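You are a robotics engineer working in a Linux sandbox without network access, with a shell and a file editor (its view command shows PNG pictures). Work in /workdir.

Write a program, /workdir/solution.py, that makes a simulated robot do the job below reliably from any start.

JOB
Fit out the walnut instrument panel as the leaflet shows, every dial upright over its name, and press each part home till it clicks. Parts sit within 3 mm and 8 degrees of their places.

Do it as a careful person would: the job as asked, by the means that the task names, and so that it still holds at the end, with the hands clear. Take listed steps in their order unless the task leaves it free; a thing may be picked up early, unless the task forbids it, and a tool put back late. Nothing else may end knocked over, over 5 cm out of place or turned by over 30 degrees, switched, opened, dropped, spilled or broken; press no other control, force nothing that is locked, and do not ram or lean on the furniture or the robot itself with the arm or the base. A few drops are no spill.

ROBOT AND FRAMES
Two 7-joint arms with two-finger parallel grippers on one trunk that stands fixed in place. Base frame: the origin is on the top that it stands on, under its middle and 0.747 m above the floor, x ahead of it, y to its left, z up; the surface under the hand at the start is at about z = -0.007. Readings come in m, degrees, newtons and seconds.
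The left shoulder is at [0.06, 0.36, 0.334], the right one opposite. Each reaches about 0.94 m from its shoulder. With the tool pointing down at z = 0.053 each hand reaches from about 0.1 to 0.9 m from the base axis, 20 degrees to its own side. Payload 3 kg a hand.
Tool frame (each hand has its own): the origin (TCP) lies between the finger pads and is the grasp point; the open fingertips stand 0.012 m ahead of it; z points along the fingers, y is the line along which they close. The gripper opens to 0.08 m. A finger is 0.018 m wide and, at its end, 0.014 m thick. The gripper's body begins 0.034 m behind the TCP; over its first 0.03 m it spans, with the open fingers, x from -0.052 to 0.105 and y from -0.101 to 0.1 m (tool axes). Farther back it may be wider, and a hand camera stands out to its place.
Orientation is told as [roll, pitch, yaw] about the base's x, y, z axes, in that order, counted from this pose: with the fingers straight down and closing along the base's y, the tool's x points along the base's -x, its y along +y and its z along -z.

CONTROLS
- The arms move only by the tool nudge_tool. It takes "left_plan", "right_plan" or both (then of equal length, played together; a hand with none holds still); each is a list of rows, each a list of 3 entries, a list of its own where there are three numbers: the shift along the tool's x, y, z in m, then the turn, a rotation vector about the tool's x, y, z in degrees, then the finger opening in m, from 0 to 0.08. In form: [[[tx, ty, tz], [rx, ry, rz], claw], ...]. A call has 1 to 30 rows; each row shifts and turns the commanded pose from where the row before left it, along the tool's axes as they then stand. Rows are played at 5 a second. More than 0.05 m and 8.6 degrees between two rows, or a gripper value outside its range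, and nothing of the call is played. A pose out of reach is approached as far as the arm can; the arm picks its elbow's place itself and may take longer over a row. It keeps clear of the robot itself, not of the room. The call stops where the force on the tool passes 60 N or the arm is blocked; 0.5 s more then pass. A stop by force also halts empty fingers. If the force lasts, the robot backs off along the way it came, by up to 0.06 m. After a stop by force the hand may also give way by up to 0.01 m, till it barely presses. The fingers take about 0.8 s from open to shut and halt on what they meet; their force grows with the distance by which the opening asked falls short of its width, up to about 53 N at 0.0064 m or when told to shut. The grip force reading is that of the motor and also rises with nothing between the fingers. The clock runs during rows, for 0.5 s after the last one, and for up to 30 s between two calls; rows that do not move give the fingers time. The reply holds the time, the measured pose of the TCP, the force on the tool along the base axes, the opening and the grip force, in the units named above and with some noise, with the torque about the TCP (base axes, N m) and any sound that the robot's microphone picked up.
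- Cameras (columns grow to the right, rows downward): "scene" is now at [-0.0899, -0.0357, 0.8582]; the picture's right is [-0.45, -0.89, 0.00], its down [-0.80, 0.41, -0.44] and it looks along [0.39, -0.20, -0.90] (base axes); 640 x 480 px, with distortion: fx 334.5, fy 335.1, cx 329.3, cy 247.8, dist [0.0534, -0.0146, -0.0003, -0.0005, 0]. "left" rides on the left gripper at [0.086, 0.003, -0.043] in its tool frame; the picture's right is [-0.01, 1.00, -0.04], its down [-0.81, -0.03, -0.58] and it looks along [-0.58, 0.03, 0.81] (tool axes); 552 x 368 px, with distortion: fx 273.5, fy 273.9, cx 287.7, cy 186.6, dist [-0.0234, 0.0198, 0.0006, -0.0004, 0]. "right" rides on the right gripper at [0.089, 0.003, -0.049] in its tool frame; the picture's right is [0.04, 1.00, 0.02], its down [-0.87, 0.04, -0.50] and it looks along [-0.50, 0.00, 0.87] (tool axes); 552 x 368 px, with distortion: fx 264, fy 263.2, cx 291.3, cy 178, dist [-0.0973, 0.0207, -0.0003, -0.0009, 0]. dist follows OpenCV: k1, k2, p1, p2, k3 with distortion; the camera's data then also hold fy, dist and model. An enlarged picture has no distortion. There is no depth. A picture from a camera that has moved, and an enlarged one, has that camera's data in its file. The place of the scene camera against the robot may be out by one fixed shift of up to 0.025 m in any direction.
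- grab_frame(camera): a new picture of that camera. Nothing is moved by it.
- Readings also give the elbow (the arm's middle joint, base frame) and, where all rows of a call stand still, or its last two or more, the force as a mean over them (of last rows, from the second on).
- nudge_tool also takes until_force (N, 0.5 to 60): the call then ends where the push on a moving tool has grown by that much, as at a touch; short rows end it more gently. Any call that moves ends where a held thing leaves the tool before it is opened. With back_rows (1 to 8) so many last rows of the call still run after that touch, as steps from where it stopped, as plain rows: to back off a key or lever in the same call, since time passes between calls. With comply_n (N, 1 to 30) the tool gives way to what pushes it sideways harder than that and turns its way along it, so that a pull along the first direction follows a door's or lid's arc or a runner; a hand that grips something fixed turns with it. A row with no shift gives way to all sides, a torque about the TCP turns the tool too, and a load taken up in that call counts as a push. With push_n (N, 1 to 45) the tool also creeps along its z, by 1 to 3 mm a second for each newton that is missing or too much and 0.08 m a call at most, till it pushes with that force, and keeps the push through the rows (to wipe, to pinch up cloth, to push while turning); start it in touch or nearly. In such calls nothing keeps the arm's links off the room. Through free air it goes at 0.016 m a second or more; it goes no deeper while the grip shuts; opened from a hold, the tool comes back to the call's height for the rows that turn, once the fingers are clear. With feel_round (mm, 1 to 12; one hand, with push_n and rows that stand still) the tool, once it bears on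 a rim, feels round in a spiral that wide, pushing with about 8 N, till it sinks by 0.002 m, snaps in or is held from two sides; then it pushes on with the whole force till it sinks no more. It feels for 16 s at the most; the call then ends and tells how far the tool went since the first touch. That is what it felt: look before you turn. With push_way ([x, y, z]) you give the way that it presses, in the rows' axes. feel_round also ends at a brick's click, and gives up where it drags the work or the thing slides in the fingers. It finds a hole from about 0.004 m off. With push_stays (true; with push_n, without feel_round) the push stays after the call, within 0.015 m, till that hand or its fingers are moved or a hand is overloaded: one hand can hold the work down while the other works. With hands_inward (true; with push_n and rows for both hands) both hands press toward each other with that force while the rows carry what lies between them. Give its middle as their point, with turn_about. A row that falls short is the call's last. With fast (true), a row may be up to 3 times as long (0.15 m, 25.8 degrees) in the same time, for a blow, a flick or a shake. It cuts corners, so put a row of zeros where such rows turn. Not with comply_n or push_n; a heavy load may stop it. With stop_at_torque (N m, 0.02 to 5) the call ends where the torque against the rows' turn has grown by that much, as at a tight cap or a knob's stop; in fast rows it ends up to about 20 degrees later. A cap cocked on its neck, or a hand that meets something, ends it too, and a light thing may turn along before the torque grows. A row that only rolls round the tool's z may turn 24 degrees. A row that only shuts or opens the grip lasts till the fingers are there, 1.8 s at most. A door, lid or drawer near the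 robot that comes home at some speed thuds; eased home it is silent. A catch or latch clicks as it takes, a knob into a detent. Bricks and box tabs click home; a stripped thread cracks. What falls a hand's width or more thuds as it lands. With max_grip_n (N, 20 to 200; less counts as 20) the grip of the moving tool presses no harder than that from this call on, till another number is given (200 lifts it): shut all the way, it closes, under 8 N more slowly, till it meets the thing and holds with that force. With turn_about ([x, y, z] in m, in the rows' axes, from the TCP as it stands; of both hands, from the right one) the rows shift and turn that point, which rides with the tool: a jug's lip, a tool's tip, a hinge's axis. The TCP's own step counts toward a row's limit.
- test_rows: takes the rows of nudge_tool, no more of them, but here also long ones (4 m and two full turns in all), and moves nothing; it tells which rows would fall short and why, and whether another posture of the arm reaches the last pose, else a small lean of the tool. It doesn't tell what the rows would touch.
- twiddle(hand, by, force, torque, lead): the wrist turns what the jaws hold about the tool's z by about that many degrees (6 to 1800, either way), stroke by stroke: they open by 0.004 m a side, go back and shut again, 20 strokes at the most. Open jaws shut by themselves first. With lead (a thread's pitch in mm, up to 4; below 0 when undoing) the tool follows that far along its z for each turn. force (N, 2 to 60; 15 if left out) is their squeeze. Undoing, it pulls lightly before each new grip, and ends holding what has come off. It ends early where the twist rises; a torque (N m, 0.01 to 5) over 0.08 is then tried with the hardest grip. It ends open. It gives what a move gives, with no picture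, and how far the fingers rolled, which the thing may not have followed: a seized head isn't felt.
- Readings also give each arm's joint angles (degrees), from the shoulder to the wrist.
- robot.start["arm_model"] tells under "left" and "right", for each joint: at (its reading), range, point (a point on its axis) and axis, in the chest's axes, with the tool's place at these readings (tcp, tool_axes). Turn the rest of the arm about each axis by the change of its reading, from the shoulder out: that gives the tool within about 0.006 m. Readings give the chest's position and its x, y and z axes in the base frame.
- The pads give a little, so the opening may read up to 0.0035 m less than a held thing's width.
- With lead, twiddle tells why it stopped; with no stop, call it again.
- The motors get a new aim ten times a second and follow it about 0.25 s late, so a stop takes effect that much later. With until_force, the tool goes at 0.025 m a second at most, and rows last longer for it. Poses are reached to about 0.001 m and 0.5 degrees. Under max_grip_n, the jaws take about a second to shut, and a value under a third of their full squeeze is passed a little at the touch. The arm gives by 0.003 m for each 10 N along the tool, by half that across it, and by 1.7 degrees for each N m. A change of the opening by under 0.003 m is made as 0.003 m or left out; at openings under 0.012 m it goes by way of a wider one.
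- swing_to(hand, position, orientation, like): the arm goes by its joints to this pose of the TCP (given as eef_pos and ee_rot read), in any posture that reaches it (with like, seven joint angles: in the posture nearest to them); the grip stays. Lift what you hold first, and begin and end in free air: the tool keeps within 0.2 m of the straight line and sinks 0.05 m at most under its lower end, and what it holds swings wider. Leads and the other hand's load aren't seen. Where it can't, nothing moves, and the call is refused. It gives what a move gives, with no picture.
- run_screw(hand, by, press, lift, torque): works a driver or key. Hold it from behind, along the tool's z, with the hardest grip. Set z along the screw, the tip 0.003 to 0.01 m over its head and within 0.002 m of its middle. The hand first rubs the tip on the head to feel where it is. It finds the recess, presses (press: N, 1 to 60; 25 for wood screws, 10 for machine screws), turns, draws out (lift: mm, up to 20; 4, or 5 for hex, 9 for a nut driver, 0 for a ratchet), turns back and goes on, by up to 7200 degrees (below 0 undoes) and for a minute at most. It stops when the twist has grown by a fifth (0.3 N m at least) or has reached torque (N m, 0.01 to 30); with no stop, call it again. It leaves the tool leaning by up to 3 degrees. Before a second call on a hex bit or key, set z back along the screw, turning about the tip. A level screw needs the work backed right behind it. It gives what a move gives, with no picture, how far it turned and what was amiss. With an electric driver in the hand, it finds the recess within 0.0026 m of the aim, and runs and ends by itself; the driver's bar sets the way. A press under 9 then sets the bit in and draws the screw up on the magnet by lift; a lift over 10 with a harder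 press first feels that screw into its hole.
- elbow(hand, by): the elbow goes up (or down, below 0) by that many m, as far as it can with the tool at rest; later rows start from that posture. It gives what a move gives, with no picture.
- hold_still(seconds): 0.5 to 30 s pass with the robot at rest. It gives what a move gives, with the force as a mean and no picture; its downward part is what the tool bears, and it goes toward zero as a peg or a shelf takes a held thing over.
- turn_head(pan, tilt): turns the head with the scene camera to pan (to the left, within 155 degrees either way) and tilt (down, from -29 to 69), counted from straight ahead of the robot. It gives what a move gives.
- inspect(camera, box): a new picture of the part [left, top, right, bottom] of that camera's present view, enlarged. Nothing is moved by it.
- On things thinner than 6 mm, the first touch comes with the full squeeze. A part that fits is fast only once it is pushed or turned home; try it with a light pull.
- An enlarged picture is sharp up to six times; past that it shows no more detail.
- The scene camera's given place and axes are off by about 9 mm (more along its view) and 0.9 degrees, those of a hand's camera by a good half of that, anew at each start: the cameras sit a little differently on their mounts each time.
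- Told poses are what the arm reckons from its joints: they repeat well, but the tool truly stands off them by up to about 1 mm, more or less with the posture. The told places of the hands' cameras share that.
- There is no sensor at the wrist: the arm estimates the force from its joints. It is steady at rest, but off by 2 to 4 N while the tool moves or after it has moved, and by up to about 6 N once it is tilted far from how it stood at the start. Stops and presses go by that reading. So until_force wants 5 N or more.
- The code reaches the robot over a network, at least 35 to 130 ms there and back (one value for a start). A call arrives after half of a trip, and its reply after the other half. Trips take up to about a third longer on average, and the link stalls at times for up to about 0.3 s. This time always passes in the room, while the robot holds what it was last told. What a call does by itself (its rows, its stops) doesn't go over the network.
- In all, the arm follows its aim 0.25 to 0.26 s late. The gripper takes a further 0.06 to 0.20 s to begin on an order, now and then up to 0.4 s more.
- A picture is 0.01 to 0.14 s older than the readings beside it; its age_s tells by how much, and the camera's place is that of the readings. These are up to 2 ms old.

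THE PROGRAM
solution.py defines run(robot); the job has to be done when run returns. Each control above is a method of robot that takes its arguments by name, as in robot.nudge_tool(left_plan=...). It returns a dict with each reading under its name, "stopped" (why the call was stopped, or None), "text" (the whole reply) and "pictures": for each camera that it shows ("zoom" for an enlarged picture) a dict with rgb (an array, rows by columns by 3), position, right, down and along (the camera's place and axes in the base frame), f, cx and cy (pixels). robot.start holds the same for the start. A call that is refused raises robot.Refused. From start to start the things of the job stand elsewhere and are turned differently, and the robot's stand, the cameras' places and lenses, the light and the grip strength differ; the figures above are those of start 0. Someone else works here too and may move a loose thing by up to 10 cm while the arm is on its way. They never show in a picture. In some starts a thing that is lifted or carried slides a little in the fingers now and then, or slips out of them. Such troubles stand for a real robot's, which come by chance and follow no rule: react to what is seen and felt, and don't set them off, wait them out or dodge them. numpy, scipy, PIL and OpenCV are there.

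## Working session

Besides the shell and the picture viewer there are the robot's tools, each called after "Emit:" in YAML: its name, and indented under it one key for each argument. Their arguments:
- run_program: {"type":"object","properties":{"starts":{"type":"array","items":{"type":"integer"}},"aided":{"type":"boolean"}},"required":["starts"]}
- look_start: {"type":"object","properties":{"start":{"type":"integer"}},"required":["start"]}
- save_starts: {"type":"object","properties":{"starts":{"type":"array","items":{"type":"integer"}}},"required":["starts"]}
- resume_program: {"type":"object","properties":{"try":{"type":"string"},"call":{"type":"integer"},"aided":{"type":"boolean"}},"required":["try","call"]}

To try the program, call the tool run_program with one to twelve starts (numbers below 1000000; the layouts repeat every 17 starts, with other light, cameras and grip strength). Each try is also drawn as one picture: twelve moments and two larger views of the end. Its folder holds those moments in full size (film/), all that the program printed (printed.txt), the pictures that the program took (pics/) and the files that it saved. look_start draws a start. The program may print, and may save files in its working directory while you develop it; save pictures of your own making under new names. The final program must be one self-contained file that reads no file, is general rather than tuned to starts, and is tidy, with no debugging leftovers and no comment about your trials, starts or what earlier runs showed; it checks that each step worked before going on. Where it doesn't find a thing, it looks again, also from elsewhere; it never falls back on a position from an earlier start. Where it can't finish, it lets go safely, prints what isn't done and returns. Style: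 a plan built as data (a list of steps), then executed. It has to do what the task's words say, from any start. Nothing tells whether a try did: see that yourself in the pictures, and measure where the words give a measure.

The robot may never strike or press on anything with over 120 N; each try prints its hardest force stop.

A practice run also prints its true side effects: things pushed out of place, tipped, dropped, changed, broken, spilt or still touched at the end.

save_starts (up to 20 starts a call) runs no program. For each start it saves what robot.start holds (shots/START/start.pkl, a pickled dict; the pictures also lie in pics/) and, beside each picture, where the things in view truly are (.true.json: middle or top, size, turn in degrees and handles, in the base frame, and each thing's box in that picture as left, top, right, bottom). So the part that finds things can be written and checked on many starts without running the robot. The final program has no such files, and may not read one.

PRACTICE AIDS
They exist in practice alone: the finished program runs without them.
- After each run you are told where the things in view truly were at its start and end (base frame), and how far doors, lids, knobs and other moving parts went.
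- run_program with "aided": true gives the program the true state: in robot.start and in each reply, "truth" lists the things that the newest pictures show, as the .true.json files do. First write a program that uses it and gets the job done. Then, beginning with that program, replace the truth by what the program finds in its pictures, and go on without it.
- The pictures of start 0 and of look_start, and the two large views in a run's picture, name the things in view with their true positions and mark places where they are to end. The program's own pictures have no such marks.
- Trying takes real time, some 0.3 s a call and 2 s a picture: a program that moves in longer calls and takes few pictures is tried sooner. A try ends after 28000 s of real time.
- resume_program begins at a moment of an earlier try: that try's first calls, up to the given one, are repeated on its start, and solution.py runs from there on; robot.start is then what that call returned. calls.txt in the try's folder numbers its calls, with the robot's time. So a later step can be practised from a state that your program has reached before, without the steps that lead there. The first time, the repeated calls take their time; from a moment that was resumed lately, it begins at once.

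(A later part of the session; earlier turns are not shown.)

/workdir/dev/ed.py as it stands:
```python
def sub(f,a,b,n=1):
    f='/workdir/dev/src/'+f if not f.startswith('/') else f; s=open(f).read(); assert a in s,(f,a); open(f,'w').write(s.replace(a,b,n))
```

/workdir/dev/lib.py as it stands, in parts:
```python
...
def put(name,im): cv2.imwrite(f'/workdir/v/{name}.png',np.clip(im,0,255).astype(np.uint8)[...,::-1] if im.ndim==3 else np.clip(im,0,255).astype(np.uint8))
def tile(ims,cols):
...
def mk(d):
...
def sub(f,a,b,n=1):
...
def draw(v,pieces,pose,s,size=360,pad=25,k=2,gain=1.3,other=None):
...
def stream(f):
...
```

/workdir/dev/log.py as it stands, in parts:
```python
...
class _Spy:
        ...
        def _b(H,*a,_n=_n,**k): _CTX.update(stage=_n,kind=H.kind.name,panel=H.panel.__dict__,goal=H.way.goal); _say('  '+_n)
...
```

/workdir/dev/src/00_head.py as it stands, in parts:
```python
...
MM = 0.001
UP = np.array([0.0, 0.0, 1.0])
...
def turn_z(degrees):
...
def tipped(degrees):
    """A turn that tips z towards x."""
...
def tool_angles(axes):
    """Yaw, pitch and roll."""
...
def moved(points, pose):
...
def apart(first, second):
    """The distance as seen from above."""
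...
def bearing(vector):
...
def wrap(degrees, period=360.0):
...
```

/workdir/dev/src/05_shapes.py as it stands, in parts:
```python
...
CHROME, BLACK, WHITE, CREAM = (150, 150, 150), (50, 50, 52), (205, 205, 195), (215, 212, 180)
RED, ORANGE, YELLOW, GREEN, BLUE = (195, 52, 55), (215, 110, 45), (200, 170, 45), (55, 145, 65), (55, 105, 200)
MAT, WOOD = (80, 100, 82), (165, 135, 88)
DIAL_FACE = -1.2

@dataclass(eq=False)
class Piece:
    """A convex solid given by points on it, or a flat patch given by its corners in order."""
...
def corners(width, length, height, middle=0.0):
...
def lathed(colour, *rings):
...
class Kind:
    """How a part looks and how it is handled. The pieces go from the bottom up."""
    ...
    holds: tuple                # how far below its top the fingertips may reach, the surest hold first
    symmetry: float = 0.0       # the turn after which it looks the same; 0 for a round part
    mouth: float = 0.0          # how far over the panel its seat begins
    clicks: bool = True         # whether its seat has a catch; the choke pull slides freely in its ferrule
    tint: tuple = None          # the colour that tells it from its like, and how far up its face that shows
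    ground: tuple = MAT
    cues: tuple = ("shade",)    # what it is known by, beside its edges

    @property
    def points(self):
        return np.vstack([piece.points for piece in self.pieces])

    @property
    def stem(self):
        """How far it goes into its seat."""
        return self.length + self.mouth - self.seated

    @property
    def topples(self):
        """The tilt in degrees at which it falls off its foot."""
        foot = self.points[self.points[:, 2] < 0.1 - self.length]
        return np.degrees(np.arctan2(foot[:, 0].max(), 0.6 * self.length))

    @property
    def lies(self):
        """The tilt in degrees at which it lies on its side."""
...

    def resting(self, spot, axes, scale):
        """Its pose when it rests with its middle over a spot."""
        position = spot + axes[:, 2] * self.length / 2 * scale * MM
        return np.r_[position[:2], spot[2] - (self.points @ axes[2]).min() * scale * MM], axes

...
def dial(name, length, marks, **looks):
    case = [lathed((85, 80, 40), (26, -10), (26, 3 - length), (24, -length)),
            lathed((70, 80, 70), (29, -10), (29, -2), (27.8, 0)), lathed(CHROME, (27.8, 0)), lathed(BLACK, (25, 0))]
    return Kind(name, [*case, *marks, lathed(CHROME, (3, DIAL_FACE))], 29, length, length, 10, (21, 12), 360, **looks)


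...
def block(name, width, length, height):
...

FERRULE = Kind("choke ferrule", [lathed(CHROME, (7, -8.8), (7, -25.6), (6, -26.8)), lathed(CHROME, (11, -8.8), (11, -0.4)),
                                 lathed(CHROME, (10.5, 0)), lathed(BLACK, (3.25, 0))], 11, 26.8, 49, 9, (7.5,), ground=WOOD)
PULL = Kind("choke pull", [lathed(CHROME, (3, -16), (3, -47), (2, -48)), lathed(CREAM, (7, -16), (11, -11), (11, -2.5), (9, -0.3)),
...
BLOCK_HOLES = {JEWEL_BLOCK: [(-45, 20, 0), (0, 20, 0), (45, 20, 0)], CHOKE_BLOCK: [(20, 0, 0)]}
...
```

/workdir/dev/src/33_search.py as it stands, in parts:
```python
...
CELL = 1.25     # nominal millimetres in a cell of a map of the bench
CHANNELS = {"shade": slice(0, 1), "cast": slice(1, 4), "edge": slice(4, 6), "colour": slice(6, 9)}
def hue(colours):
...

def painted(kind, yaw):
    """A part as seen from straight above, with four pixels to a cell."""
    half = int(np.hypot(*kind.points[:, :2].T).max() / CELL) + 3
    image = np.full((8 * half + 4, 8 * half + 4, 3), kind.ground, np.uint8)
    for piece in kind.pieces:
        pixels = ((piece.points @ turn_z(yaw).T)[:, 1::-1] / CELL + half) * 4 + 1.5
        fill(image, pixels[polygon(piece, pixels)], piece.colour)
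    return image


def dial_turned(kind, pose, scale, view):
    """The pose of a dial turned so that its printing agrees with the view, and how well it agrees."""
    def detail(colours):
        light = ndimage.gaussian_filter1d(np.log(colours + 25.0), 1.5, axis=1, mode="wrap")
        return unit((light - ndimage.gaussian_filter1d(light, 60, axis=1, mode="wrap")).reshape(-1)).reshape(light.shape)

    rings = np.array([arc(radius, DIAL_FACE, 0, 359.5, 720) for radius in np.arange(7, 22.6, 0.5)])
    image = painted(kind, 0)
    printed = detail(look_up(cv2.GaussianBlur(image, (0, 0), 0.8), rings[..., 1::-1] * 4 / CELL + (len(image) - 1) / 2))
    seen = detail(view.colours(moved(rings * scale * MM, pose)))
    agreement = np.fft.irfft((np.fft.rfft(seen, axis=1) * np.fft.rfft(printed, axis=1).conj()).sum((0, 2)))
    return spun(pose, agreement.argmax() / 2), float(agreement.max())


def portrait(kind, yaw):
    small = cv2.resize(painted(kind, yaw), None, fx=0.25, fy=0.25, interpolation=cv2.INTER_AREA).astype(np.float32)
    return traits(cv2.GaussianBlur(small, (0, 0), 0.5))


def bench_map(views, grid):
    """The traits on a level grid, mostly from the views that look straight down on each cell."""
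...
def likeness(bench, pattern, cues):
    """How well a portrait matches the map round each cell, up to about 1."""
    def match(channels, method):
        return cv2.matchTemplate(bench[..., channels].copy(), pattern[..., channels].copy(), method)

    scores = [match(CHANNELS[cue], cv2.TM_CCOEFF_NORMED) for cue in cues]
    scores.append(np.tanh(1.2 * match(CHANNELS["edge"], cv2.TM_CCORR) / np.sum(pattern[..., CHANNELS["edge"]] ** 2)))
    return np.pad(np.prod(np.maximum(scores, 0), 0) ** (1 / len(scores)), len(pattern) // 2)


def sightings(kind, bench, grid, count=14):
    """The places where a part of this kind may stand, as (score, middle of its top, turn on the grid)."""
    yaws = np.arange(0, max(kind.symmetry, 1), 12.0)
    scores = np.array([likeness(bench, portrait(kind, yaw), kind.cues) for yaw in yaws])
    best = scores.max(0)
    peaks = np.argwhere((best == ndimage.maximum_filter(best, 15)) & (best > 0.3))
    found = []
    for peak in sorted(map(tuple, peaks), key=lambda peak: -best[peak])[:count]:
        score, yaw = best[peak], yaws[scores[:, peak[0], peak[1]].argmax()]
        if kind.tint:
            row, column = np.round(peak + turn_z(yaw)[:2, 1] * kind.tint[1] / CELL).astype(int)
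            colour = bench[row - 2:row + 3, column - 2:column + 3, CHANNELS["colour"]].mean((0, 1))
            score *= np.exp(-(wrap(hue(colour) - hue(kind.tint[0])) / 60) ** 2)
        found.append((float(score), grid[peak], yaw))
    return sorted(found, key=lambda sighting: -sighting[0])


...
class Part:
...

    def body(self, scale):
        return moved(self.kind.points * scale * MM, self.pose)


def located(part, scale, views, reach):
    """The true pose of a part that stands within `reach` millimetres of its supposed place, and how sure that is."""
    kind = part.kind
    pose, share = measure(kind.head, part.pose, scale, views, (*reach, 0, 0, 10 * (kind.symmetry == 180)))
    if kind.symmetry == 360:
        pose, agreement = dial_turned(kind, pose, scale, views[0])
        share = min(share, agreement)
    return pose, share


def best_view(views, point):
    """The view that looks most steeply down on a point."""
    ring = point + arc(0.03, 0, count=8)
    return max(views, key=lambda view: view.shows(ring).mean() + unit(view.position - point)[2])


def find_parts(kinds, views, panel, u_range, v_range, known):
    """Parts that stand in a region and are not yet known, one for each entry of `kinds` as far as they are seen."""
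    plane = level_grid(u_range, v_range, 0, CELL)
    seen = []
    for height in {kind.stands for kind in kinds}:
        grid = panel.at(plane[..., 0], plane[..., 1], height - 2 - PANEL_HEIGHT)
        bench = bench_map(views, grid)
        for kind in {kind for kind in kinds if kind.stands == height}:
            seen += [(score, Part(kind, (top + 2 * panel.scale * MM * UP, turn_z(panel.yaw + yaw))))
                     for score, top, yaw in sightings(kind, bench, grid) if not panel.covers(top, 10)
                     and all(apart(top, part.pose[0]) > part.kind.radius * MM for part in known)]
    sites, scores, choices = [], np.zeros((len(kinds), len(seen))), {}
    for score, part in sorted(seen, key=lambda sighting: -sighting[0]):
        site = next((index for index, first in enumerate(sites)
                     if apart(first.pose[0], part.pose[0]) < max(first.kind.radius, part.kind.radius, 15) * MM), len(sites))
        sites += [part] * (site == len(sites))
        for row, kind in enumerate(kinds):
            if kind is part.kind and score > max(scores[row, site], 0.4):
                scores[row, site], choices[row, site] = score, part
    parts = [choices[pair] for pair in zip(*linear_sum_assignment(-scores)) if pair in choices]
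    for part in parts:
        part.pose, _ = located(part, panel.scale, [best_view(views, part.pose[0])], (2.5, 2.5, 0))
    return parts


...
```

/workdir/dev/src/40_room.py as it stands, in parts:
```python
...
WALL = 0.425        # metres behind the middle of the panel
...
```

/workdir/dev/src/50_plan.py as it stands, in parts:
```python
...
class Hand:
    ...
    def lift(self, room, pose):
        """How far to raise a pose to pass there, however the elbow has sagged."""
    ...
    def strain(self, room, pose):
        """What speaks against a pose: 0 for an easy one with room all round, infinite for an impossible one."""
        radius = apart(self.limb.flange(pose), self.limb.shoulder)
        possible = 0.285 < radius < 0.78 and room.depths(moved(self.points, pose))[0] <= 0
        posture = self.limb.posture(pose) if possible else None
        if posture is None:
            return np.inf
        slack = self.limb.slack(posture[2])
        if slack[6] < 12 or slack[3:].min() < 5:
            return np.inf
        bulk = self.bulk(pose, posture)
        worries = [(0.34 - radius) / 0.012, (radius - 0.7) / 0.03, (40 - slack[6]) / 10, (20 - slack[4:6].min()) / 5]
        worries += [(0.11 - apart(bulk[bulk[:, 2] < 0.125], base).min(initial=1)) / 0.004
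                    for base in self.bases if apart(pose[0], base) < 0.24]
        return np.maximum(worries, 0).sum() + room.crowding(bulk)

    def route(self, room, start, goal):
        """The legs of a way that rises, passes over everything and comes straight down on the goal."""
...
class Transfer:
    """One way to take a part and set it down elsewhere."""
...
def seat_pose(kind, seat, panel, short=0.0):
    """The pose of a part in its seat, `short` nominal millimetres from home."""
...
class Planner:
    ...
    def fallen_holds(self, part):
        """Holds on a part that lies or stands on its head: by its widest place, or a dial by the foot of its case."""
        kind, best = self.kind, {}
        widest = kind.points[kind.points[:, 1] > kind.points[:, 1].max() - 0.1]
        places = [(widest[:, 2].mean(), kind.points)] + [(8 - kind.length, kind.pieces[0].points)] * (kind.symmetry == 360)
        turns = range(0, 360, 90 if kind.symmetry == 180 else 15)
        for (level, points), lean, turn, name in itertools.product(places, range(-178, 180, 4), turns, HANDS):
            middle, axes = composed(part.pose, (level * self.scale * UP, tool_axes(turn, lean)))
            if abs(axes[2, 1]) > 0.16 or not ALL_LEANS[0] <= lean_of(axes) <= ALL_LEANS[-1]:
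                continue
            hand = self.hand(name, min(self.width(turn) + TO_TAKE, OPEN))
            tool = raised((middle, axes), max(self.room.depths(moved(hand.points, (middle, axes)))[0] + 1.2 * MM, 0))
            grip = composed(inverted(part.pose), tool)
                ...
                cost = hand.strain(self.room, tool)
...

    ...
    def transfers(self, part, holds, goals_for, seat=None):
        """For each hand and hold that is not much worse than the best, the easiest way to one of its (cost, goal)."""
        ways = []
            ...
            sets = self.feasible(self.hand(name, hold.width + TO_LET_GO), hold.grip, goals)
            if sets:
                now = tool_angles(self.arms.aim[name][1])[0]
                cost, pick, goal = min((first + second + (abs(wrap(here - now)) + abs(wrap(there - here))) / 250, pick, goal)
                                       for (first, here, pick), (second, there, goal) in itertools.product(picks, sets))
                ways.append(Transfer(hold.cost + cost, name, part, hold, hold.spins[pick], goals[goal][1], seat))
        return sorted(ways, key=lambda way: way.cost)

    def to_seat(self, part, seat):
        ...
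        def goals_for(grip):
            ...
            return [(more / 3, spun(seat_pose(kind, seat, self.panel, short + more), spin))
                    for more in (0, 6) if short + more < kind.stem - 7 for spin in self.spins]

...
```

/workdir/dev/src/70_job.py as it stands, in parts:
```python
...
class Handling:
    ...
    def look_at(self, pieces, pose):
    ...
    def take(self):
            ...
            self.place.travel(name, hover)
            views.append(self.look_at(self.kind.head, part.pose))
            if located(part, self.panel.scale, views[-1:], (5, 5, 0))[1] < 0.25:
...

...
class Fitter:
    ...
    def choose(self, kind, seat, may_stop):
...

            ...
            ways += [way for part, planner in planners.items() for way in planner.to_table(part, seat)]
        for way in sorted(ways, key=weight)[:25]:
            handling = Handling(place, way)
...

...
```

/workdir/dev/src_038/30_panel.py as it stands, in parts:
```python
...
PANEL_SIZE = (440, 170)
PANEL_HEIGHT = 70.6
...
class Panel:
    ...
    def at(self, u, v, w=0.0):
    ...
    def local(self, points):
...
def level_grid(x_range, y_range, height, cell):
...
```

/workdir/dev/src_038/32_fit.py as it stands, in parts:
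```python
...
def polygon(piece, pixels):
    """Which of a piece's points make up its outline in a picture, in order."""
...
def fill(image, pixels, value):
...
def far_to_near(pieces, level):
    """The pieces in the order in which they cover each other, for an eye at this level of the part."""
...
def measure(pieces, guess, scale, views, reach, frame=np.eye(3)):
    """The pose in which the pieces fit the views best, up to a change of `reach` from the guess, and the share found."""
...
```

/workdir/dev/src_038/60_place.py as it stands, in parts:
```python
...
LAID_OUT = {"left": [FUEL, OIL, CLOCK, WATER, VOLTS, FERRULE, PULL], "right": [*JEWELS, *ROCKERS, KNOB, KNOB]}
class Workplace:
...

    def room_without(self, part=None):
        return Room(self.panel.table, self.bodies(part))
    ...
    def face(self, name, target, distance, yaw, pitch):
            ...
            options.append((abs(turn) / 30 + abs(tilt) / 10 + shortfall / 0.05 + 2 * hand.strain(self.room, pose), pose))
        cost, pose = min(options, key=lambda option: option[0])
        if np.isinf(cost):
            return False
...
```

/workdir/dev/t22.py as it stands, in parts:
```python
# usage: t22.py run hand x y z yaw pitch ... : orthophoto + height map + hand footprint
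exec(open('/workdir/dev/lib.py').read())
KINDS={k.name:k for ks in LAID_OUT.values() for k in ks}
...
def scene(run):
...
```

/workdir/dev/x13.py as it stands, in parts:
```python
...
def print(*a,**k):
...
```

```bash
cd /workdir && python3 - <<'E'
exec(open('dev/ed.py').read())
sub('50_plan.py','''                    for base in self.bases if apart(pose[0], base) < 0.24]
''','''                    for base in self.bases if apart(pose[0], base) < 0.24]
        worries += [(0.15 - apart(bulk, base).min()) / 0.01
                    for base in self.bases if base is not self.limb.shoulder and apart(pose[0], base) < 0.35]
''')
sub('50_plan.py','''            if sets:
                now = tool_angles(self.arms.aim[name][1])[0]
                cost, pick, goal = min((first + second + (abs(wrap(here - now)) + abs(wrap(there - here))) / 250, pick, goal)
                                       for (first, here, pick), (second, there, goal) in itertools.product(picks, sets))
                ways.append(Transfer(hold.cost + cost, name, part, hold, hold.spins[pick], goals[goal][1], seat))
''','''            now, taken = bearing(-self.arms.aim[name][1][:, 0]), []
            pairs = sorted((first + second + (abs(wrap(here - now)) + abs(wrap(there - here))) / 250, (here, there), pick, goal)
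                           for (first, here, pick), (second, there, goal) in itertools.product(picks, sets))
            for cost, yaws, pick, goal in pairs[:40]:
                if len(taken) < 3 and all(np.abs(wrap(np.subtract(yaws, other))).max() > 10 for other in taken):
                    taken.append(yaws)
                    ways.append(Transfer(hold.cost + cost, name, part, hold, hold.spins[pick], goals[goal][1], seat))
''')
sub('50_plan.py',"the easiest way to one of its (cost, goal)","the easiest ways to its (cost, goal)")
sub('50_plan.py',"for more in (0, 6) if","for more in (0, 6, 12) if")
sub('70_job.py',"key=weight)[:25]","key=weight)[:60]")
sub('60_place.py','''        cost, pose = min(options, key=lambda option: option[0])
''','''        options = sorted(options, key=lambda option: option[0])[:24]
        cost, pose = min(options, key=lambda option: option[0] + hand.lift(self.room, option[1]) / 0.08)
''')
E
cat > dev/t27.py <<'E'
exec(open('/workdir/dev/lib.py').read())
KINDS={k.name:k for ks in LAID_OUT.values() for k in ks}
ims=[]
for run in sys.argv[1:]:
    for x in stream(f'runs/{run}/fallen.pkl'):
        if x['near'] and x['truth'][-1]['tilt']>5:
            for v in x['near'][:2]:
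                im=np.clip(v['rgb'][::-1,::-1]*1.2,0,255).astype(np.uint8)[:,90:-90]; im=cv2.resize(im,(220,220),interpolation=cv2.INTER_AREA)
                cv2.putText(im,'%s %d'%(x['kind'],x['truth'][-1]['tilt']),(3,12),0,.4,(255,255,0)); ims.append(im)
put('a',tile(ims,6))
E
python3 dev/t27.py 038_start27 039_start28
```

```text
(no output)
```

View /workdir/v/a.png

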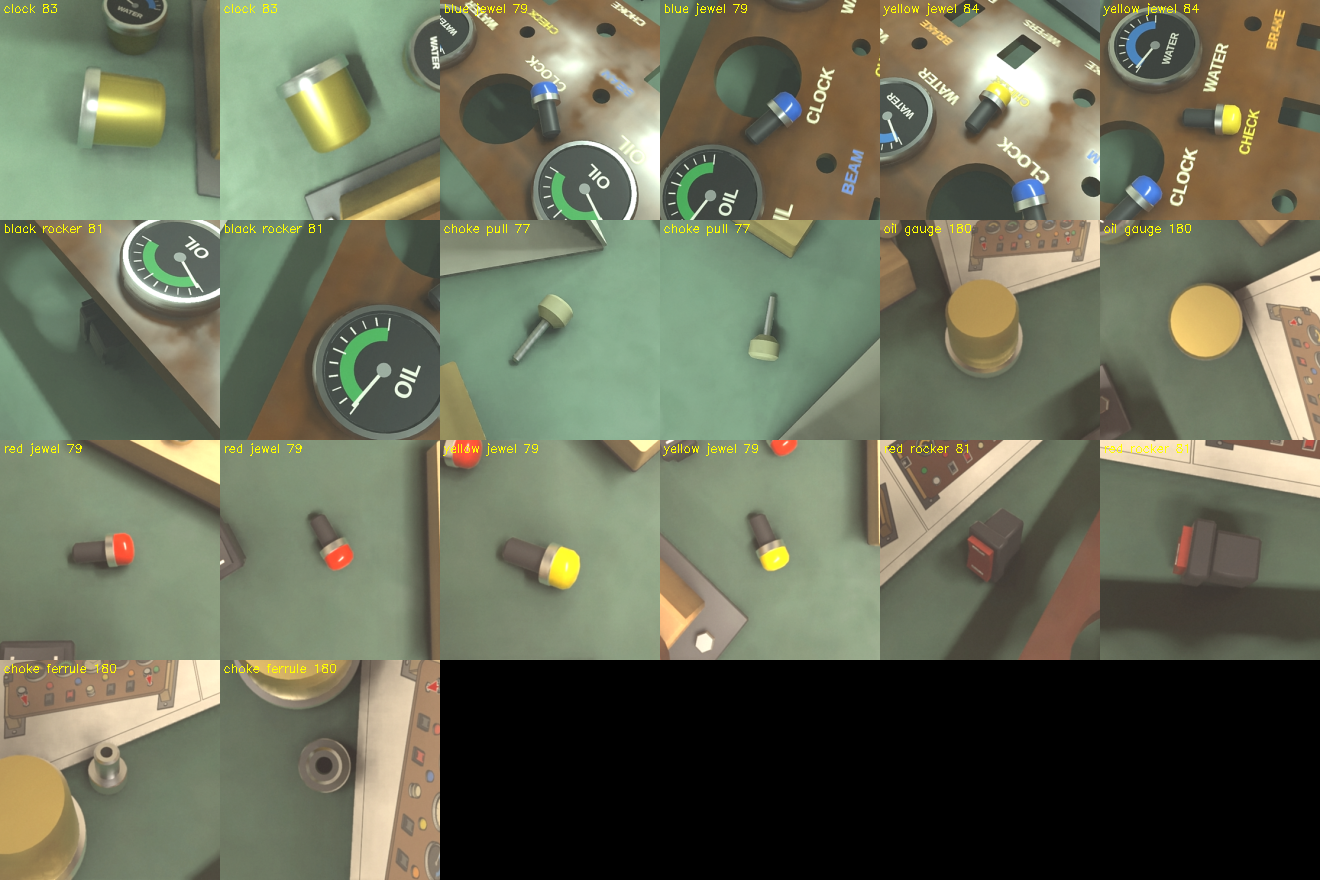

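```bash
cd /workdir && grep -n "WALNUT\|BRASS\|def painted\|def portrait\|def sightings" dev/src/*.py; python3 - <<'E'
exec(open('dev/ed.py').read())
sub('05_shapes.py','MAT, WOOD = (80, 100, 82), (165, 135, 88)','MAT, WOOD, WALNUT, BRASS = (80, 100, 82), (165, 135, 88), (110, 72, 45), (180, 150, 65)')
sub('05_shapes.py','lathed((85, 80, 40),','lathed(BRASS,')
sub('05_shapes.py','''FERRULE = Kind("choke ferrule", [lathed(CHROME, (7, -8.8), (7, -25.6), (6, -26.8)), lathed(CHROME, (11, -8.8), (11, -0.4)),
                                 lathed(CHROME, (10.5, 0)), lathed(BLACK, (3.25, 0))], 11, 26.8, 49, 9, (7.5,), ground=WOOD)''',
'''FERRULE = Kind("choke ferrule", [lathed(BLACK, (3.25, -26.8)), lathed(CHROME, (7, -8.8), (7, -25.6), (6, -26.8)),
                                 lathed(CHROME, (11, -8.8), (11, -0.4)), lathed(CHROME, (10.5, 0)), lathed(BLACK, (3.25, 0))],
               11, 26.8, 49, 9, (7.5,), ground=WOOD)''')
sub('05_shapes.py','''    def resting(self''','''    @property
    def rests(self):
        """The ways in which it may come to rest, each as its axes in all the turns that look different."""
        turns = np.arange(0, max(self.symmetry, 1), 12.0)
        standing, upended = [turn_z(turn) for turn in turns], [turn_z(turn) @ tipped(180) for turn in turns]
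        lying = [[turn_z(turn) @ tipped(self.lies) @ turn_z(roll) for turn in range(0, 360, 10)]
                 for roll in (0, 90)[:1 + (self.symmetry == 180)]]
        return [standing, *lying, upended[:1] if self.symmetry == 360 else upended]

    def resting(self''')
s=open('dev/src/33_search.py').read()
a=s.index('def painted'); b=s.index('def dial_turned')
s=s[:a]+'''def painted(kind, axes, ground):
    """A part as seen from straight above its middle, with four pixels to a cell."""
    def cells(points):
        return ((points + kind.length / 2 * UP) @ axes.T)[:, 1::-1] / CELL

    half = (np.abs(cells(kind.points)).max(0) if 0 <= axes[2, 2] < 1 else np.full(2, np.hypot(*cells(kind.points).T).max())).astype(int) + 3
    image = np.full((*(8 * half[::-1] + 4), 3), ground, np.uint8)
    for piece in far_to_near(kind.pieces, 1000 * axes[2, 2]):
        pixels = (cells(piece.points) + half) * 4 + 1.5
        fill(image, pixels[polygon(piece, pixels)], piece.colour)
    return image


'''+s[b:]
s=s.replace('painted(kind, 0)','painted(kind, np.eye(3), MAT)')
s=s.replace('def portrait(kind, yaw):','def portrait(kind, axes, ground):').replace('painted(kind, yaw)','painted(kind, axes, ground)')
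s=s.replace("len(pattern) // 2)","[(size // 2,) for size in pattern.shape[:2]])")
a=s.index('def sightings'); b=s.index('@dataclass(eq=False)\nclass Part')
s=s[:a]+'''def peaks(scores, count):
    cells = np.argwhere((scores == ndimage.maximum_filter(scores, 15)) & (scores > 0.2))
    return sorted(map(tuple, cells), key=lambda cell: -scores[cell])[:count]


def sightings(kind, bench, grid):
    """The places where a part of this kind may stand, as (score, middle of its top, axes on the grid)."""
    standing = kind.rests[0]
    scores = np.array([likeness(bench, portrait(kind, axes, kind.ground), kind.cues) for axes in standing])
    best, turn = scores.max(0), scores.argmax(0)
    for peak in peaks(best, 14):
        score, axes = best[peak], standing[turn[peak]]
        if kind.tint:
            row, column = np.round(peak + axes[:2, 1] * kind.tint[1] / CELL).astype(int)
            colour = bench[row - 2:row + 3, column - 2:column + 3, CHANNELS["colour"]].mean((0, 1))
            score *= np.exp(-(wrap(hue(colour) - hue(kind.tint[0])) / 60) ** 2)
        yield float(score), grid[peak], axes


'''+s[b:]
s=s.replace("turn_z(panel.yaw + yaw))))","turn_z(panel.yaw) @ axes)))").replace("for score, top, yaw in sightings","for score, top, axes in sightings")
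s+='''def strays(kind, views, panel, spot, span, supports):
    """How a part that got away may be resting within `span` nominal millimetres of a spot, as (score, part).

    The supports are the colours and the bodies of the things that it may lie on, from the lowest to the highest.
    """
    u, v, _ = panel.local(spot)
    plane = level_grid((u - span, u + span), (v - span, v + span), 0, CELL)
    topmost, found = np.full(plane.shape[:2], 255, np.uint8), []
    for index, (_, body) in enumerate(supports):
        fill(topmost, ((panel.local(body) - plane[0, 0]) / CELL)[:, 1::-1], index)
    for (index, (ground, body)), attitudes in itertools.product(enumerate(supports), kind.rests):
        if (topmost == index).any():
            floor = panel.at(plane[..., 0], plane[..., 1], panel.local(body[0])[2])
            height = np.ptp(kind.points @ attitudes[0][2]) * (0.6 + 0.35 * abs(attitudes[0][2, 2]))
            bench = bench_map(views, floor + height * panel.scale * MM * UP)
            scores = np.array([likeness(bench, portrait(kind, axes, ground), ("shade", "cast")) for axes in attitudes])
            best, turn = scores.max(0) * (topmost == index), scores.argmax(0)
            found += [(float(best[peak]), Part(kind, kind.resting(floor[peak], turn_z(panel.yaw) @ attitudes[turn[peak]], panel.scale)))
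                      for peak in peaks(best, 12)]
    return sorted(found, key=lambda stray: -stray[0])


'''
open('dev/src/33_search.py','w').write(s)
sub('33_search.py','''    def body(self, scale):''','''    @property
    def middle(self):
        return moved(-self.kind.length / 2 * MM * UP, self.pose)

    def body(self, scale):''')
sub('60_place.py','''    def room_without(''','''    def supports(self):
        """What a part may come to rest on: colours and corners, from the lowest to the highest."""
        panel = self.panel
        blocks = [(WOOD, block.body(panel.scale)) for block in self.blocks.values()]
        return [(MAT, panel.at(*corners(3000, 2 * WALL / panel.scale / MM, -PANEL_HEIGHT).T)), *blocks,
                (WALNUT, panel.at(*corners(*PANEL_SIZE, 0).T))]

    def room_without(''')
E
cat > dev/t28.py <<'E'
# coarse search for fallen parts on recorded data
import sys; _a=sys.argv[1:]; sys.argv=['']
exec(open('/workdir/dev/t22.py').read())
def cases(runs):
    for run in runs:
        for x in stream(f'runs/{run}/fallen.pkl'):
            if not x['truth'] or not x['far']: continue
            d,A,W=scene(run); W.loose=[Part(KINDS[n],p) for n,p in x['loose']]; W.blocks={k:Part(k,p) for k in BLOCK_HOLES for n,p in x['blocks'] if n==k.name}
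            for n,s in x['fitted']: W.fitted[KINDS[n],s]=Part(KINDS[n],seat_pose(KINDS[n],s,W.panel))
            yield run,x,W,KINDS[x['kind']],x['truth'][-1]
def tilt(p): return np.degrees(np.arccos(np.clip(p.pose[1][2,2],-1,1)))
if __name__=='__main__' and _a:
  for run,x,W,kind,t in cases(_a):
    t0=time.time(); F=strays(kind,[mk(v) for v in x['far']],W.panel,x['spot'],220,W.supports())
    F=[(s,p) for s,p in F if all(apart(p.middle,q.pose[0])>q.kind.radius*MM+0.004 for q in [*W.loose,*W.fitted.values()])]
    c=np.array(t['centre']); right=[(s,p) for s,p in F if apart(p.middle,c)<0.015]; wrong=[(s,p) for s,p in F if apart(p.middle,c)>0.035]
    print('%-14s tilt %3d z %2d %.0fs'%(kind.name,t['tilt'],c[2]*1000,time.time()-t0),'right',' '.join('%.2f/%d/%dmm'%(s,tilt(p),apart(p.middle,c)*1000) for s,p in right[:2]),'| wrong',' '.join('%.2f/%d@%d,%d'%(s,tilt(p),*W.panel.local(p.middle)[:2]) for s,p in wrong[:3]),flush=True)
E
python3 dev/t28.py 038_start27 > /tmp/a.txt 2>&1 & python3 dev/t28.py 039_start28; wait; cat /tmp/a.txt
```

```text
dev/src/33_search.py:24:def painted(kind, yaw):
dev/src/33_search.py:48:def portrait(kind, yaw):
dev/src/33_search.py:72:def sightings(kind, bench, grid, count=14):
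fuel gauge     tilt   0 z 16 10s right 0.73/0/0mm 0.31/84/5mm | wrong 0.47/84@-306,273 0.36/0@-158,48 0.34/84@-223,-2
oil gauge      tilt 180 z 20 9s right 0.62/180/2mm 0.41/85/3mm | wrong 0.47/0@-346,156 0.36/85@-225,249 0.35/85@-130,207
clock          tilt   0 z 91 6s right 0.58/0/0mm 0.56/180/3mm | wrong 0.52/180@-223,179 0.47/86@-226,190 0.39/0@-225,181
water gauge    tilt   0 z 18 6s right 0.80/0/1mm 0.26/0/14mm | wrong 0.51/180@-65,36 0.37/0@-12,45 0.34/85@-221,1
red jewel      tilt  79 z  5 5s right 0.72/80/0mm 0.51/0/12mm | wrong 0.49/180@348,-131 0.48/180@121,-10 0.48/180@438,-110
yellow jewel   tilt  79 z  5 6s right 0.68/80/2mm 0.68/0/8mm | wrong 0.65/180@346,-127 0.63/180@437,-107 0.62/80@340,-35
black rocker   tilt   0 z 13 12s right 0.70/0/0mm 0.40/83/8mm | wrong 0.38/83@176,-59 0.36/0@299,29 0.35/0@311,178
red rocker     tilt  81 z 12 8s right 0.31/83/1mm 0.31/0/8mm | wrong 0.53/83@-107,-45 0.52/180@-102,-49 0.51/180@-48,-49
black rocker   tilt   0 z 13 12s right 0.72/0/0mm 0.43/180/0mm | wrong 0.67/0@382,72 0.42/180@382,72 0.41/83@385,78
black rocker   tilt   0 z 13 12s right 0.70/0/0mm 0.36/180/0mm | wrong 0.71/0@271,154 0.68/0@382,72 0.55/180@122,-52
choke ferrule  tilt 180 z 10 5s right 0.48/0/1mm 0.48/180/1mm | wrong 0.46/0@-281,266 0.46/180@-281,266 0.42/0@-316,258
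knob           tilt   0 z  5 3s right 0.68/0/1mm 0.37/180/8mm | wrong 0.56/0@312,183 0.46/0@383,70 0.46/0@324,74
clock          tilt  83 z 17 6s right 0.39/86/0mm 0.34/86/11mm | wrong 0.34/86@-202,-3 0.32/86@-202,-16 0.30/86@-214,-3
blue jewel     tilt  79 z 66 4s right 0.70/80/1mm 0.55/80/13mm | wrong 0.59/0@165,-50 0.59/0@-168,-50 0.54/80@-162,-53
yellow jewel   tilt  84 z 64 6s right 0.69/80/0mm 0.54/0/9mm | wrong 0.49/180@-165,-51 0.45/180@169,-51 0.44/180@-107,-11
green jewel    tilt   0 z 34 5s right 0.44/80/10mm 0.28/0/4mm | wrong 0.67/180@355,-185 0.63/180@316,-169 0.57/180@369,-149
black rocker   tilt  81 z  7 13s right  | wrong 0.52/180@-104,-51 0.49/180@57,-51 0.49/180@-50,-51
red rocker     tilt   0 z  7 13s right 0.83/0/1mm 0.46/180/1mm | wrong 0.51/83@120,-58 0.43/83@120,-45 0.43/180@125,-56
black rocker   tilt   0 z  7 8s right 0.70/0/0mm 0.34/180/0mm | wrong 0.47/180@-105,-47 0.46/83@-109,-44 0.42/180@-51,-48
choke pull     tilt  77 z -1 6s right 0.67/78/1mm | wrong 0.37/78@-138,372 0.36/78@-144,201 0.36/78@-233,80
```

```bash
cd /workdir && python3 - <<'E'
exec(open('dev/ed.py').read())
sub('33_search.py','''    def body(self, scale):''','''    @property
    def showing(self):
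        return self.kind.head if self.upright else self.kind.pieces

    def body(self, scale):''')
sub('33_search.py','''measure(kind.head, part.pose, scale, views, (*reach, 0, 0, 10 * (kind.symmetry == 180)))
    if kind.symmetry == 360:''','''measure(part.showing, part.pose, scale, views, (*reach, 0, 0, 4 * reach[0] * (kind.symmetry == 180)))
    if kind.symmetry == 360 and part.upright:''')
sub('33_search.py','def best_view(','''def examined(part, scale, views):
    """A stray part with its place and its tilt measured in views from several sides, and how sure that is."""
    kind, pose = part.kind, part.pose
    for reach in ((4, 4, 4, 10, 10, 10), (1.9, 1.9, 1.9, 6, 6, 6)):
        pose, share = measure(kind.pieces, pose, scale, views, reach)
    axis = pose[1][:, 2]
    if abs(axis[2]) > 0.99:
        part = Part(kind, (pose[0], turn_z(bearing(pose[1][:, 1]) - 90) @ tipped(180 * (axis[2] < 0))))
        pose, share_of_head = located(part, scale, [best_view(views, pose[0]), *views], (1, 1, 1))
        share = min(share, share_of_head)
    elif kind.symmetry != 180:
        pose = pose[0], turn_z(bearing(axis)) @ tipped(np.degrees(np.arccos(axis[2])))
    return Part(kind, pose), share


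def best_view(''')
sub('70_job.py','self.look_at(self.kind.head, part.pose)','self.look_at(part.showing, part.pose)')
E
cat > dev/t29.py <<'E'
# close verification of fallen parts on recorded data
import sys; _b=sys.argv[1:]; sys.argv=['']
exec(open('/workdir/dev/t28.py').read())
ims=[]
for run,x,W,kind,t in cases(_b):
    V=[mk(v) for v in x['near']]; c=np.array(t['centre']); t0=time.time()
    if not V: continue
    F=[(s,p) for s,p in strays(kind,V,W.panel,c,70,W.supports()) if apart(p.middle,c)<0.02][:4]
    R=[(s,p,*examined(p,W.panel.scale,V)) for s,p in F]
    print('%-14s tilt %3d n%d %.0fs'%(kind.name,t['tilt'],len(V),time.time()-t0),' | '.join('%.2f/%d -> %.2f/%d/%.1fmm'%(s,tilt(p),sh,tilt(q),np.linalg.norm((q.body(W.panel.scale).min(0)+q.body(W.panel.scale).max(0))/2-c)*1000) for s,p,q,sh in R),flush=True)
    if R and t['tilt']>5:
        q=max(R,key=lambda r:r[3]+r[0]/2)[2]; ims+=[draw(v,kind.pieces,q.pose,W.panel.scale,200) for v in V[:2]]
put('a'+_b[0][:3],tile(ims,6))
E
python3 dev/t29.py 038_start27 > /tmp/a.txt 2>&1 & python3 dev/t29.py 039_start28; wait; cat /tmp/a.txt
```

```text
fuel gauge     tilt   0 n4 5s 0.72/0 -> 0.59/0/0.5mm | 0.29/84 -> 0.23/83/9.8mm | 0.25/84 -> 0.23/82/12.5mm | 0.24/180 -> 0.38/180/2.8mm
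clock          tilt  83 n4 4s 0.39/86 -> 0.23/80/11.8mm | 0.36/86 -> 0.28/82/3.7mm | 0.30/180 -> 0.27/180/8.3mm | 0.25/0 -> 0.10/0/3.0mm
Traceback (most recent call last):
  File "/workdir/dev/t29.py", line 5, in <module>
    for run,x,W,kind,t in cases(_b):
                          ~~~~~^^^^
  File "<string>", line 8, in cases
  File "<string>", line 6, in scene
TypeError: 'list' object is not callableTraceback (most recent call last):
  File "/workdir/dev/t29.py", line 5, in <module>
    for run,x,W,kind,t in cases(_b):
                          ~~~~~^^^^
  File "<string>", line 8, in cases
  File "<string>", line 6, in scene
TypeError: 'list' object is not callable
```

```bash
cd /workdir && sed -i 's/\bR=\[/Q=[/; s/ in R)/ in Q)/; s/if R and/if Q and/; s/max(R,/max(Q,/' dev/t29.py; python3 dev/t29.py 038_start27 > /tmp/a.txt 2>&1 & python3 dev/t29.py 039_start28; wait; cat /tmp/a.txt; python3 -c "
import cv2,numpy as np
a,b=cv2.imread('v/a038.png'),cv2.imread('v/a039.png'); cv2.imwrite('v/a.png',np.vstack([a,b]))"
```

```text
fuel gauge     tilt   0 n4 6s 0.72/0 -> 0.59/0/0.5mm | 0.29/84 -> 0.23/83/9.8mm | 0.25/84 -> 0.23/82/12.5mm | 0.24/180 -> 0.38/180/2.8mm
oil gauge      tilt 180 n4 3s 0.54/180 -> 0.48/180/1.3mm | 0.34/85 -> 0.21/85/9.3mm
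clock          tilt   0 n4 5s 0.49/180 -> 0.49/180/2.4mm | 0.47/0 -> 0.80/0/0.6mm | 0.23/86 -> 0.18/85/11.7mm | 0.22/86 -> 0.18/85/2.3mm
water gauge    tilt   0 n4 5s 0.82/0 -> 0.77/0/0.2mm | 0.21/0 -> 0.20/0/15.2mm | 0.20/85 -> 0.25/85/16.0mm
red jewel      tilt  79 n4 3s 0.71/80 -> 0.75/81/1.0mm | 0.48/0 -> 0.24/0/10.9mm | 0.35/180 -> 0.31/180/9.8mm | 0.29/80 -> 0.18/80/14.7mm
yellow jewel   tilt  79 n4 3s 0.72/80 -> 0.77/79/1.7mm | 0.62/0 -> 0.30/0/10.6mm | 0.48/80 -> 0.27/75/15.4mm
black rocker   tilt   0 n4 5s 0.69/0 -> 0.64/0/1.3mm | 0.41/180 -> 0.42/180/3.1mm | 0.38/83 -> 0.18/85/7.5mm | 0.33/0 -> 0.19/0/18.8mm
red rocker     tilt  81 n4 6s 0.31/83 -> 0.68/81/1.3mm | 0.30/0 -> 0.14/0/7.7mm | 0.28/83 -> 0.33/83/6.5mm | 0.24/180 -> 0.13/180/2.9mm
black rocker   tilt   0 n3 5s 0.70/0 -> 0.75/0/0.7mm | 0.44/180 -> 0.48/179/1.9mm | 0.36/83 -> 0.17/79/8.8mm | 0.35/83 -> 0.28/82/2.0mm
black rocker   tilt   0 n4 5s 0.69/0 -> 0.65/0/0.8mm | 0.37/0 -> 0.22/0/18.7mm | 0.37/83 -> 0.20/84/8.3mm | 0.35/180 -> 0.41/180/2.7mm
choke ferrule  tilt 180 n4 3s 0.55/0 -> 0.34/8/1.0mm | 0.55/180 -> 0.73/180/0.9mm | 0.29/77 -> 0.30/79/6.3mm
knob           tilt   0 n4 3s 0.71/0 -> 0.62/0/0.3mm | 0.38/180 -> 0.38/180/3.3mm | 0.30/89 -> 0.24/91/3.8mm | 0.24/180 -> 0.55/180/1.2mm
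clock          tilt  83 n4 5s 0.39/86 -> 0.23/80/11.8mm | 0.36/86 -> 0.28/82/3.7mm | 0.30/180 -> 0.27/180/8.3mm | 0.25/0 -> 0.10/0/3.0mm
blue jewel     tilt  79 n4 4s 0.61/80 -> 0.81/81/0.9mm | 0.44/80 -> 0.26/80/11.1mm | 0.42/0 -> 0.31/8/11.7mm | 0.24/180 -> 0.29/180/10.9mm
yellow jewel   tilt  84 n4 2s 0.62/80 -> 0.84/83/1.8mm | 0.36/0 -> 0.35/0/19.4mm | 0.23/180 -> 0.18/180/20.0mm
green jewel    tilt   0 n4 3s 0.46/80 -> 0.25/80/10.7mm | 0.40/0 -> 0.87/0/1.2mm | 0.28/180 -> 0.22/180/8.7mm | 0.27/80 -> 0.22/79/36.0mm
black rocker   tilt  81 n4 1s 
red rocker     tilt   0 n4 6s 0.82/0 -> 0.73/0/0.8mm | 0.48/180 -> 0.33/180/2.2mm | 0.38/83 -> 0.25/87/5.7mm | 0.35/83 -> 0.39/78/3.7mm
black rocker   tilt   0 n4 7s 0.69/0 -> 0.61/0/0.3mm | 0.45/180 -> 0.29/180/2.0mm | 0.33/83 -> 0.26/84/1.4mm | 0.32/83 -> 0.19/86/7.4mm
choke pull     tilt  77 n4 3s 0.56/78 -> 0.65/77/5.4mm | 0.33/0 -> 0.15/0/23.1mm | 0.28/180 -> 0.29/180/22.7mm
```

View /workdir/v/a.png

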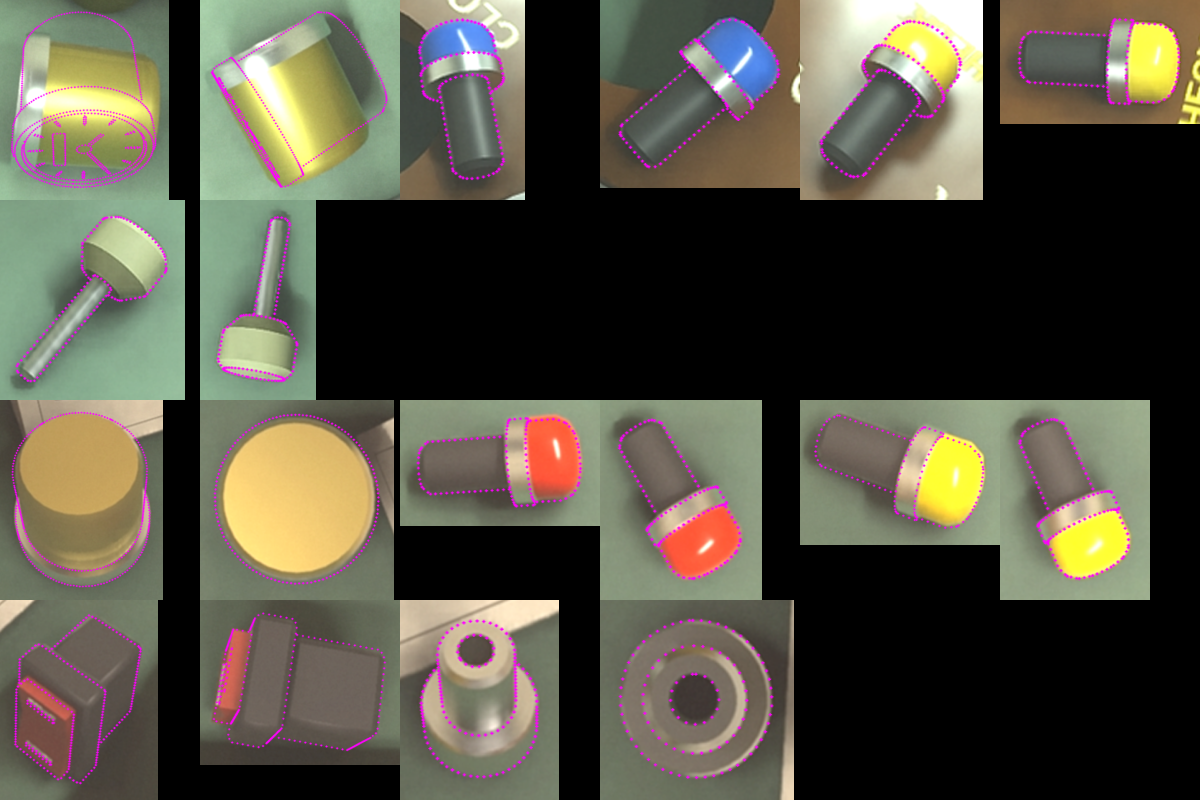

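```bash
cd /workdir
python3 - <<'E'
exec(open('dev/ed.py').read())
sub('33_search.py','''            scores = np.array([likeness(bench, portrait(kind, axes, ground), ("shade", "cast")) for axes in attitudes])''',
'''            cues = kind.cues if attitudes[0][2, 2] == 1 else ("cast",)
            scores = np.array([likeness(bench, portrait(kind, axes, ground), cues) for axes in attitudes])''')
sub('05_shapes.py','case = [lathed(BRASS,','case = [lathed(BRASS, (24, -length)), lathed(BRASS,')
sub('50_plan.py','kind.pieces[0].points)]','kind.points[kind.points[:, 2] < -20])]')
E
(python3 dev/t29.py 038_start27; python3 dev/t28.py 038_start27) > /tmp/a.txt 2>&1 & (python3 dev/t29.py 039_start28; python3 dev/t28.py 039_start28) > /tmp/b.txt; wait; cat /tmp/a.txt /tmp/b.txt | grep -v "tilt   0"
```

```text
clock          tilt  83 n4 2s 0.58/86 -> 0.23/80/11.7mm | 0.55/180 -> 0.25/180/4.4mm
blue jewel     tilt  79 n4 3s 0.69/80 -> 0.82/81/0.9mm | 0.54/0 -> 0.27/8/10.3mm | 0.49/180 -> 0.29/180/10.9mm | 0.48/80 -> 0.29/71/15.9mm
yellow jewel   tilt  84 n4 2s 0.73/80 -> 0.84/83/1.8mm | 0.41/80 -> 0.17/83/15.4mm | 0.31/180 -> 0.17/180/15.8mm
black rocker   tilt  81 n4 1s 
choke pull     tilt  77 n4 3s 0.66/78 -> 0.65/78/5.5mm | 0.41/180 -> 0.28/180/15.0mm | 0.30/0 -> 0.15/0/23.1mm | 0.26/0 -> 0.12/0/19.9mm
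clock          tilt  83 z 17 4s right 0.59/86/3mm 0.57/180/5mm | wrong 0.37/86@-214,-48 0.35/86@-12,64 0.34/86@-27,64
blue jewel     tilt  79 z 66 3s right 0.75/80/1mm 0.64/0/8mm | wrong 0.69/0@164,-52 0.67/180@165,-50 0.66/0@-168,-52
yellow jewel   tilt  84 z 64 4s right 0.78/80/0mm 0.58/0/11mm | wrong 0.67/180@-164,-51 0.65/180@-15,22 0.63/180@169,-52
black rocker   tilt  81 z  7 9s right  | wrong 0.58/83@-108,-51 0.57/180@-49,-51 0.57/83@-53,-51
choke pull     tilt  77 z -1 4s right 0.70/78/1mm | wrong 0.45/180@-286,295 0.41/180@-216,47 0.38/78@-134,372
oil gauge      tilt 180 n4 2s 0.71/180 -> 0.46/180/1.7mm | 0.53/85 -> 0.22/85/8.8mm
red jewel      tilt  79 n4 3s 0.78/80 -> 0.75/81/1.0mm | 0.65/0 -> 0.24/0/10.9mm | 0.39/180 -> 0.31/180/9.8mm | 0.38/80 -> 0.21/77/14.0mm
yellow jewel   tilt  79 n4 2s 0.79/80 -> 0.77/79/1.7mm | 0.71/0 -> 0.30/0/10.6mm | 0.27/180 -> 0.28/180/11.2mm
red rocker     tilt  81 n4 5s 0.61/83 -> 0.64/82/1.3mm | 0.58/83 -> 0.32/83/6.5mm | 0.40/180 -> 0.30/180/0.7mm | 0.30/0 -> 0.14/0/7.7mm
choke ferrule  tilt 180 n4 2s 0.58/0 -> 0.34/8/1.0mm | 0.54/180 -> 0.73/180/0.9mm | 0.36/77 -> 0.30/76/6.5mm
oil gauge      tilt 180 z 20 7s right 0.80/180/2mm 0.56/85/3mm | wrong 0.56/180@-346,156 0.47/0@-346,156 0.43/85@-346,157
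red jewel      tilt  79 z  5 4s right 0.79/80/1mm 0.75/0/11mm | wrong 0.56/180@177,-54 0.53/180@122,-60 0.48/180@438,-107
yellow jewel   tilt  79 z  5 4s right 0.79/80/2mm 0.75/0/8mm | wrong 0.70/80@341,-35 0.66/0@334,-46 0.61/180@66,-51
red rocker     tilt  81 z 12 6s right 0.67/83/0mm 0.51/83/4mm | wrong 0.61/83@-107,-43 0.59/83@-52,-51 0.56/180@-48,-49
choke ferrule  tilt 180 z 10 4s right 0.50/0/1mm 0.48/180/1mm | wrong 0.54/77@-59,-50 0.52/77@-116,-50 0.51/180@-316,258
```

```bash
cd /workdir && python3 - <<'E'
exec(open('dev/ed.py').read())
sub('33_search.py','''            scores = np.array([likeness(bench, portrait(kind, axes, ground), cues) for axes in attitudes])
            best, turn = scores.max(0) * (topmost == index), scores.argmax(0)
            found += [(float(best[peak]), Part(kind, kind.resting(floor[peak], turn_z(panel.yaw) @ attitudes[turn[peak]], panel.scale)))
                      for peak in peaks(best, 12)]
''','''            for group in np.array_split(attitudes, 1 if abs(attitudes[0][2, 2]) > 0.99 else 6):
                scores = np.array([likeness(bench, portrait(kind, axes, ground), cues) for axes in group])
                best, turn = scores.max(0) * (topmost == index), scores.argmax(0)
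                found += [(float(best[peak]), Part(kind, kind.resting(floor[peak], turn_z(panel.yaw) @ group[turn[peak]], panel.scale)))
                          for peak in peaks(best, 8)]
''')
E
sed -i 's/<0.02\]\[:4\]/<0.02][:9]/; s/ for s,p,q,sh in Q)/ for s,p,q,sh in sorted(Q,key=lambda r:-r[3]-r[0]\/2)[:3])/' dev/t29.py
(python3 dev/t29.py 038_start27) > /tmp/a.txt 2>&1 & (python3 dev/t29.py 039_start28) > /tmp/b.txt; wait; cat /tmp/a.txt /tmp/b.txt | grep -v "rocker   tilt   0\|jewel"
```

```text
clock          tilt  83 n4 7s 0.54/86 -> 0.64/82/1.9mm | 0.55/180 -> 0.25/180/4.4mm | 0.58/86 -> 0.23/80/11.7mm
black rocker   tilt  81 n4 1s 
red rocker     tilt   0 n4 12s 0.82/0 -> 0.73/0/0.8mm | 0.48/83 -> 0.39/83/3.5mm | 0.55/180 -> 0.33/180/2.2mm
choke pull     tilt  77 n4 5s 0.66/78 -> 0.65/78/5.5mm | 0.51/78 -> 0.63/78/5.6mm | 0.41/180 -> 0.28/180/15.0mm
fuel gauge     tilt   0 n4 11s 0.72/0 -> 0.59/0/0.5mm | 0.52/180 -> 0.62/180/1.7mm | 0.32/84 -> 0.25/85/10.9mm
oil gauge      tilt 180 n4 8s 0.71/180 -> 0.46/180/1.7mm | 0.53/85 -> 0.22/85/8.8mm | 0.52/85 -> 0.21/84/15.7mm
clock          tilt   0 n4 5s 0.60/0 -> 0.80/0/0.6mm | 0.54/180 -> 0.57/180/1.6mm | 0.29/86 -> 0.29/83/10.1mm
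water gauge    tilt   0 n4 8s 0.82/0 -> 0.77/0/0.2mm | 0.21/180 -> 0.35/166/9.3mm | 0.29/85 -> 0.26/87/5.8mm
red rocker     tilt  81 n4 12s 0.60/83 -> 0.66/81/1.3mm | 0.61/83 -> 0.64/82/1.3mm | 0.58/83 -> 0.32/83/6.5mm
choke ferrule  tilt 180 n4 7s 0.54/180 -> 0.73/180/0.9mm | 0.58/0 -> 0.34/8/1.0mm | 0.36/77 -> 0.30/76/6.5mm
knob           tilt   0 n4 5s 0.78/0 -> 0.62/0/0.3mm | 0.62/180 -> 0.44/180/2.7mm | 0.45/89 -> 0.29/83/1.6mm
```

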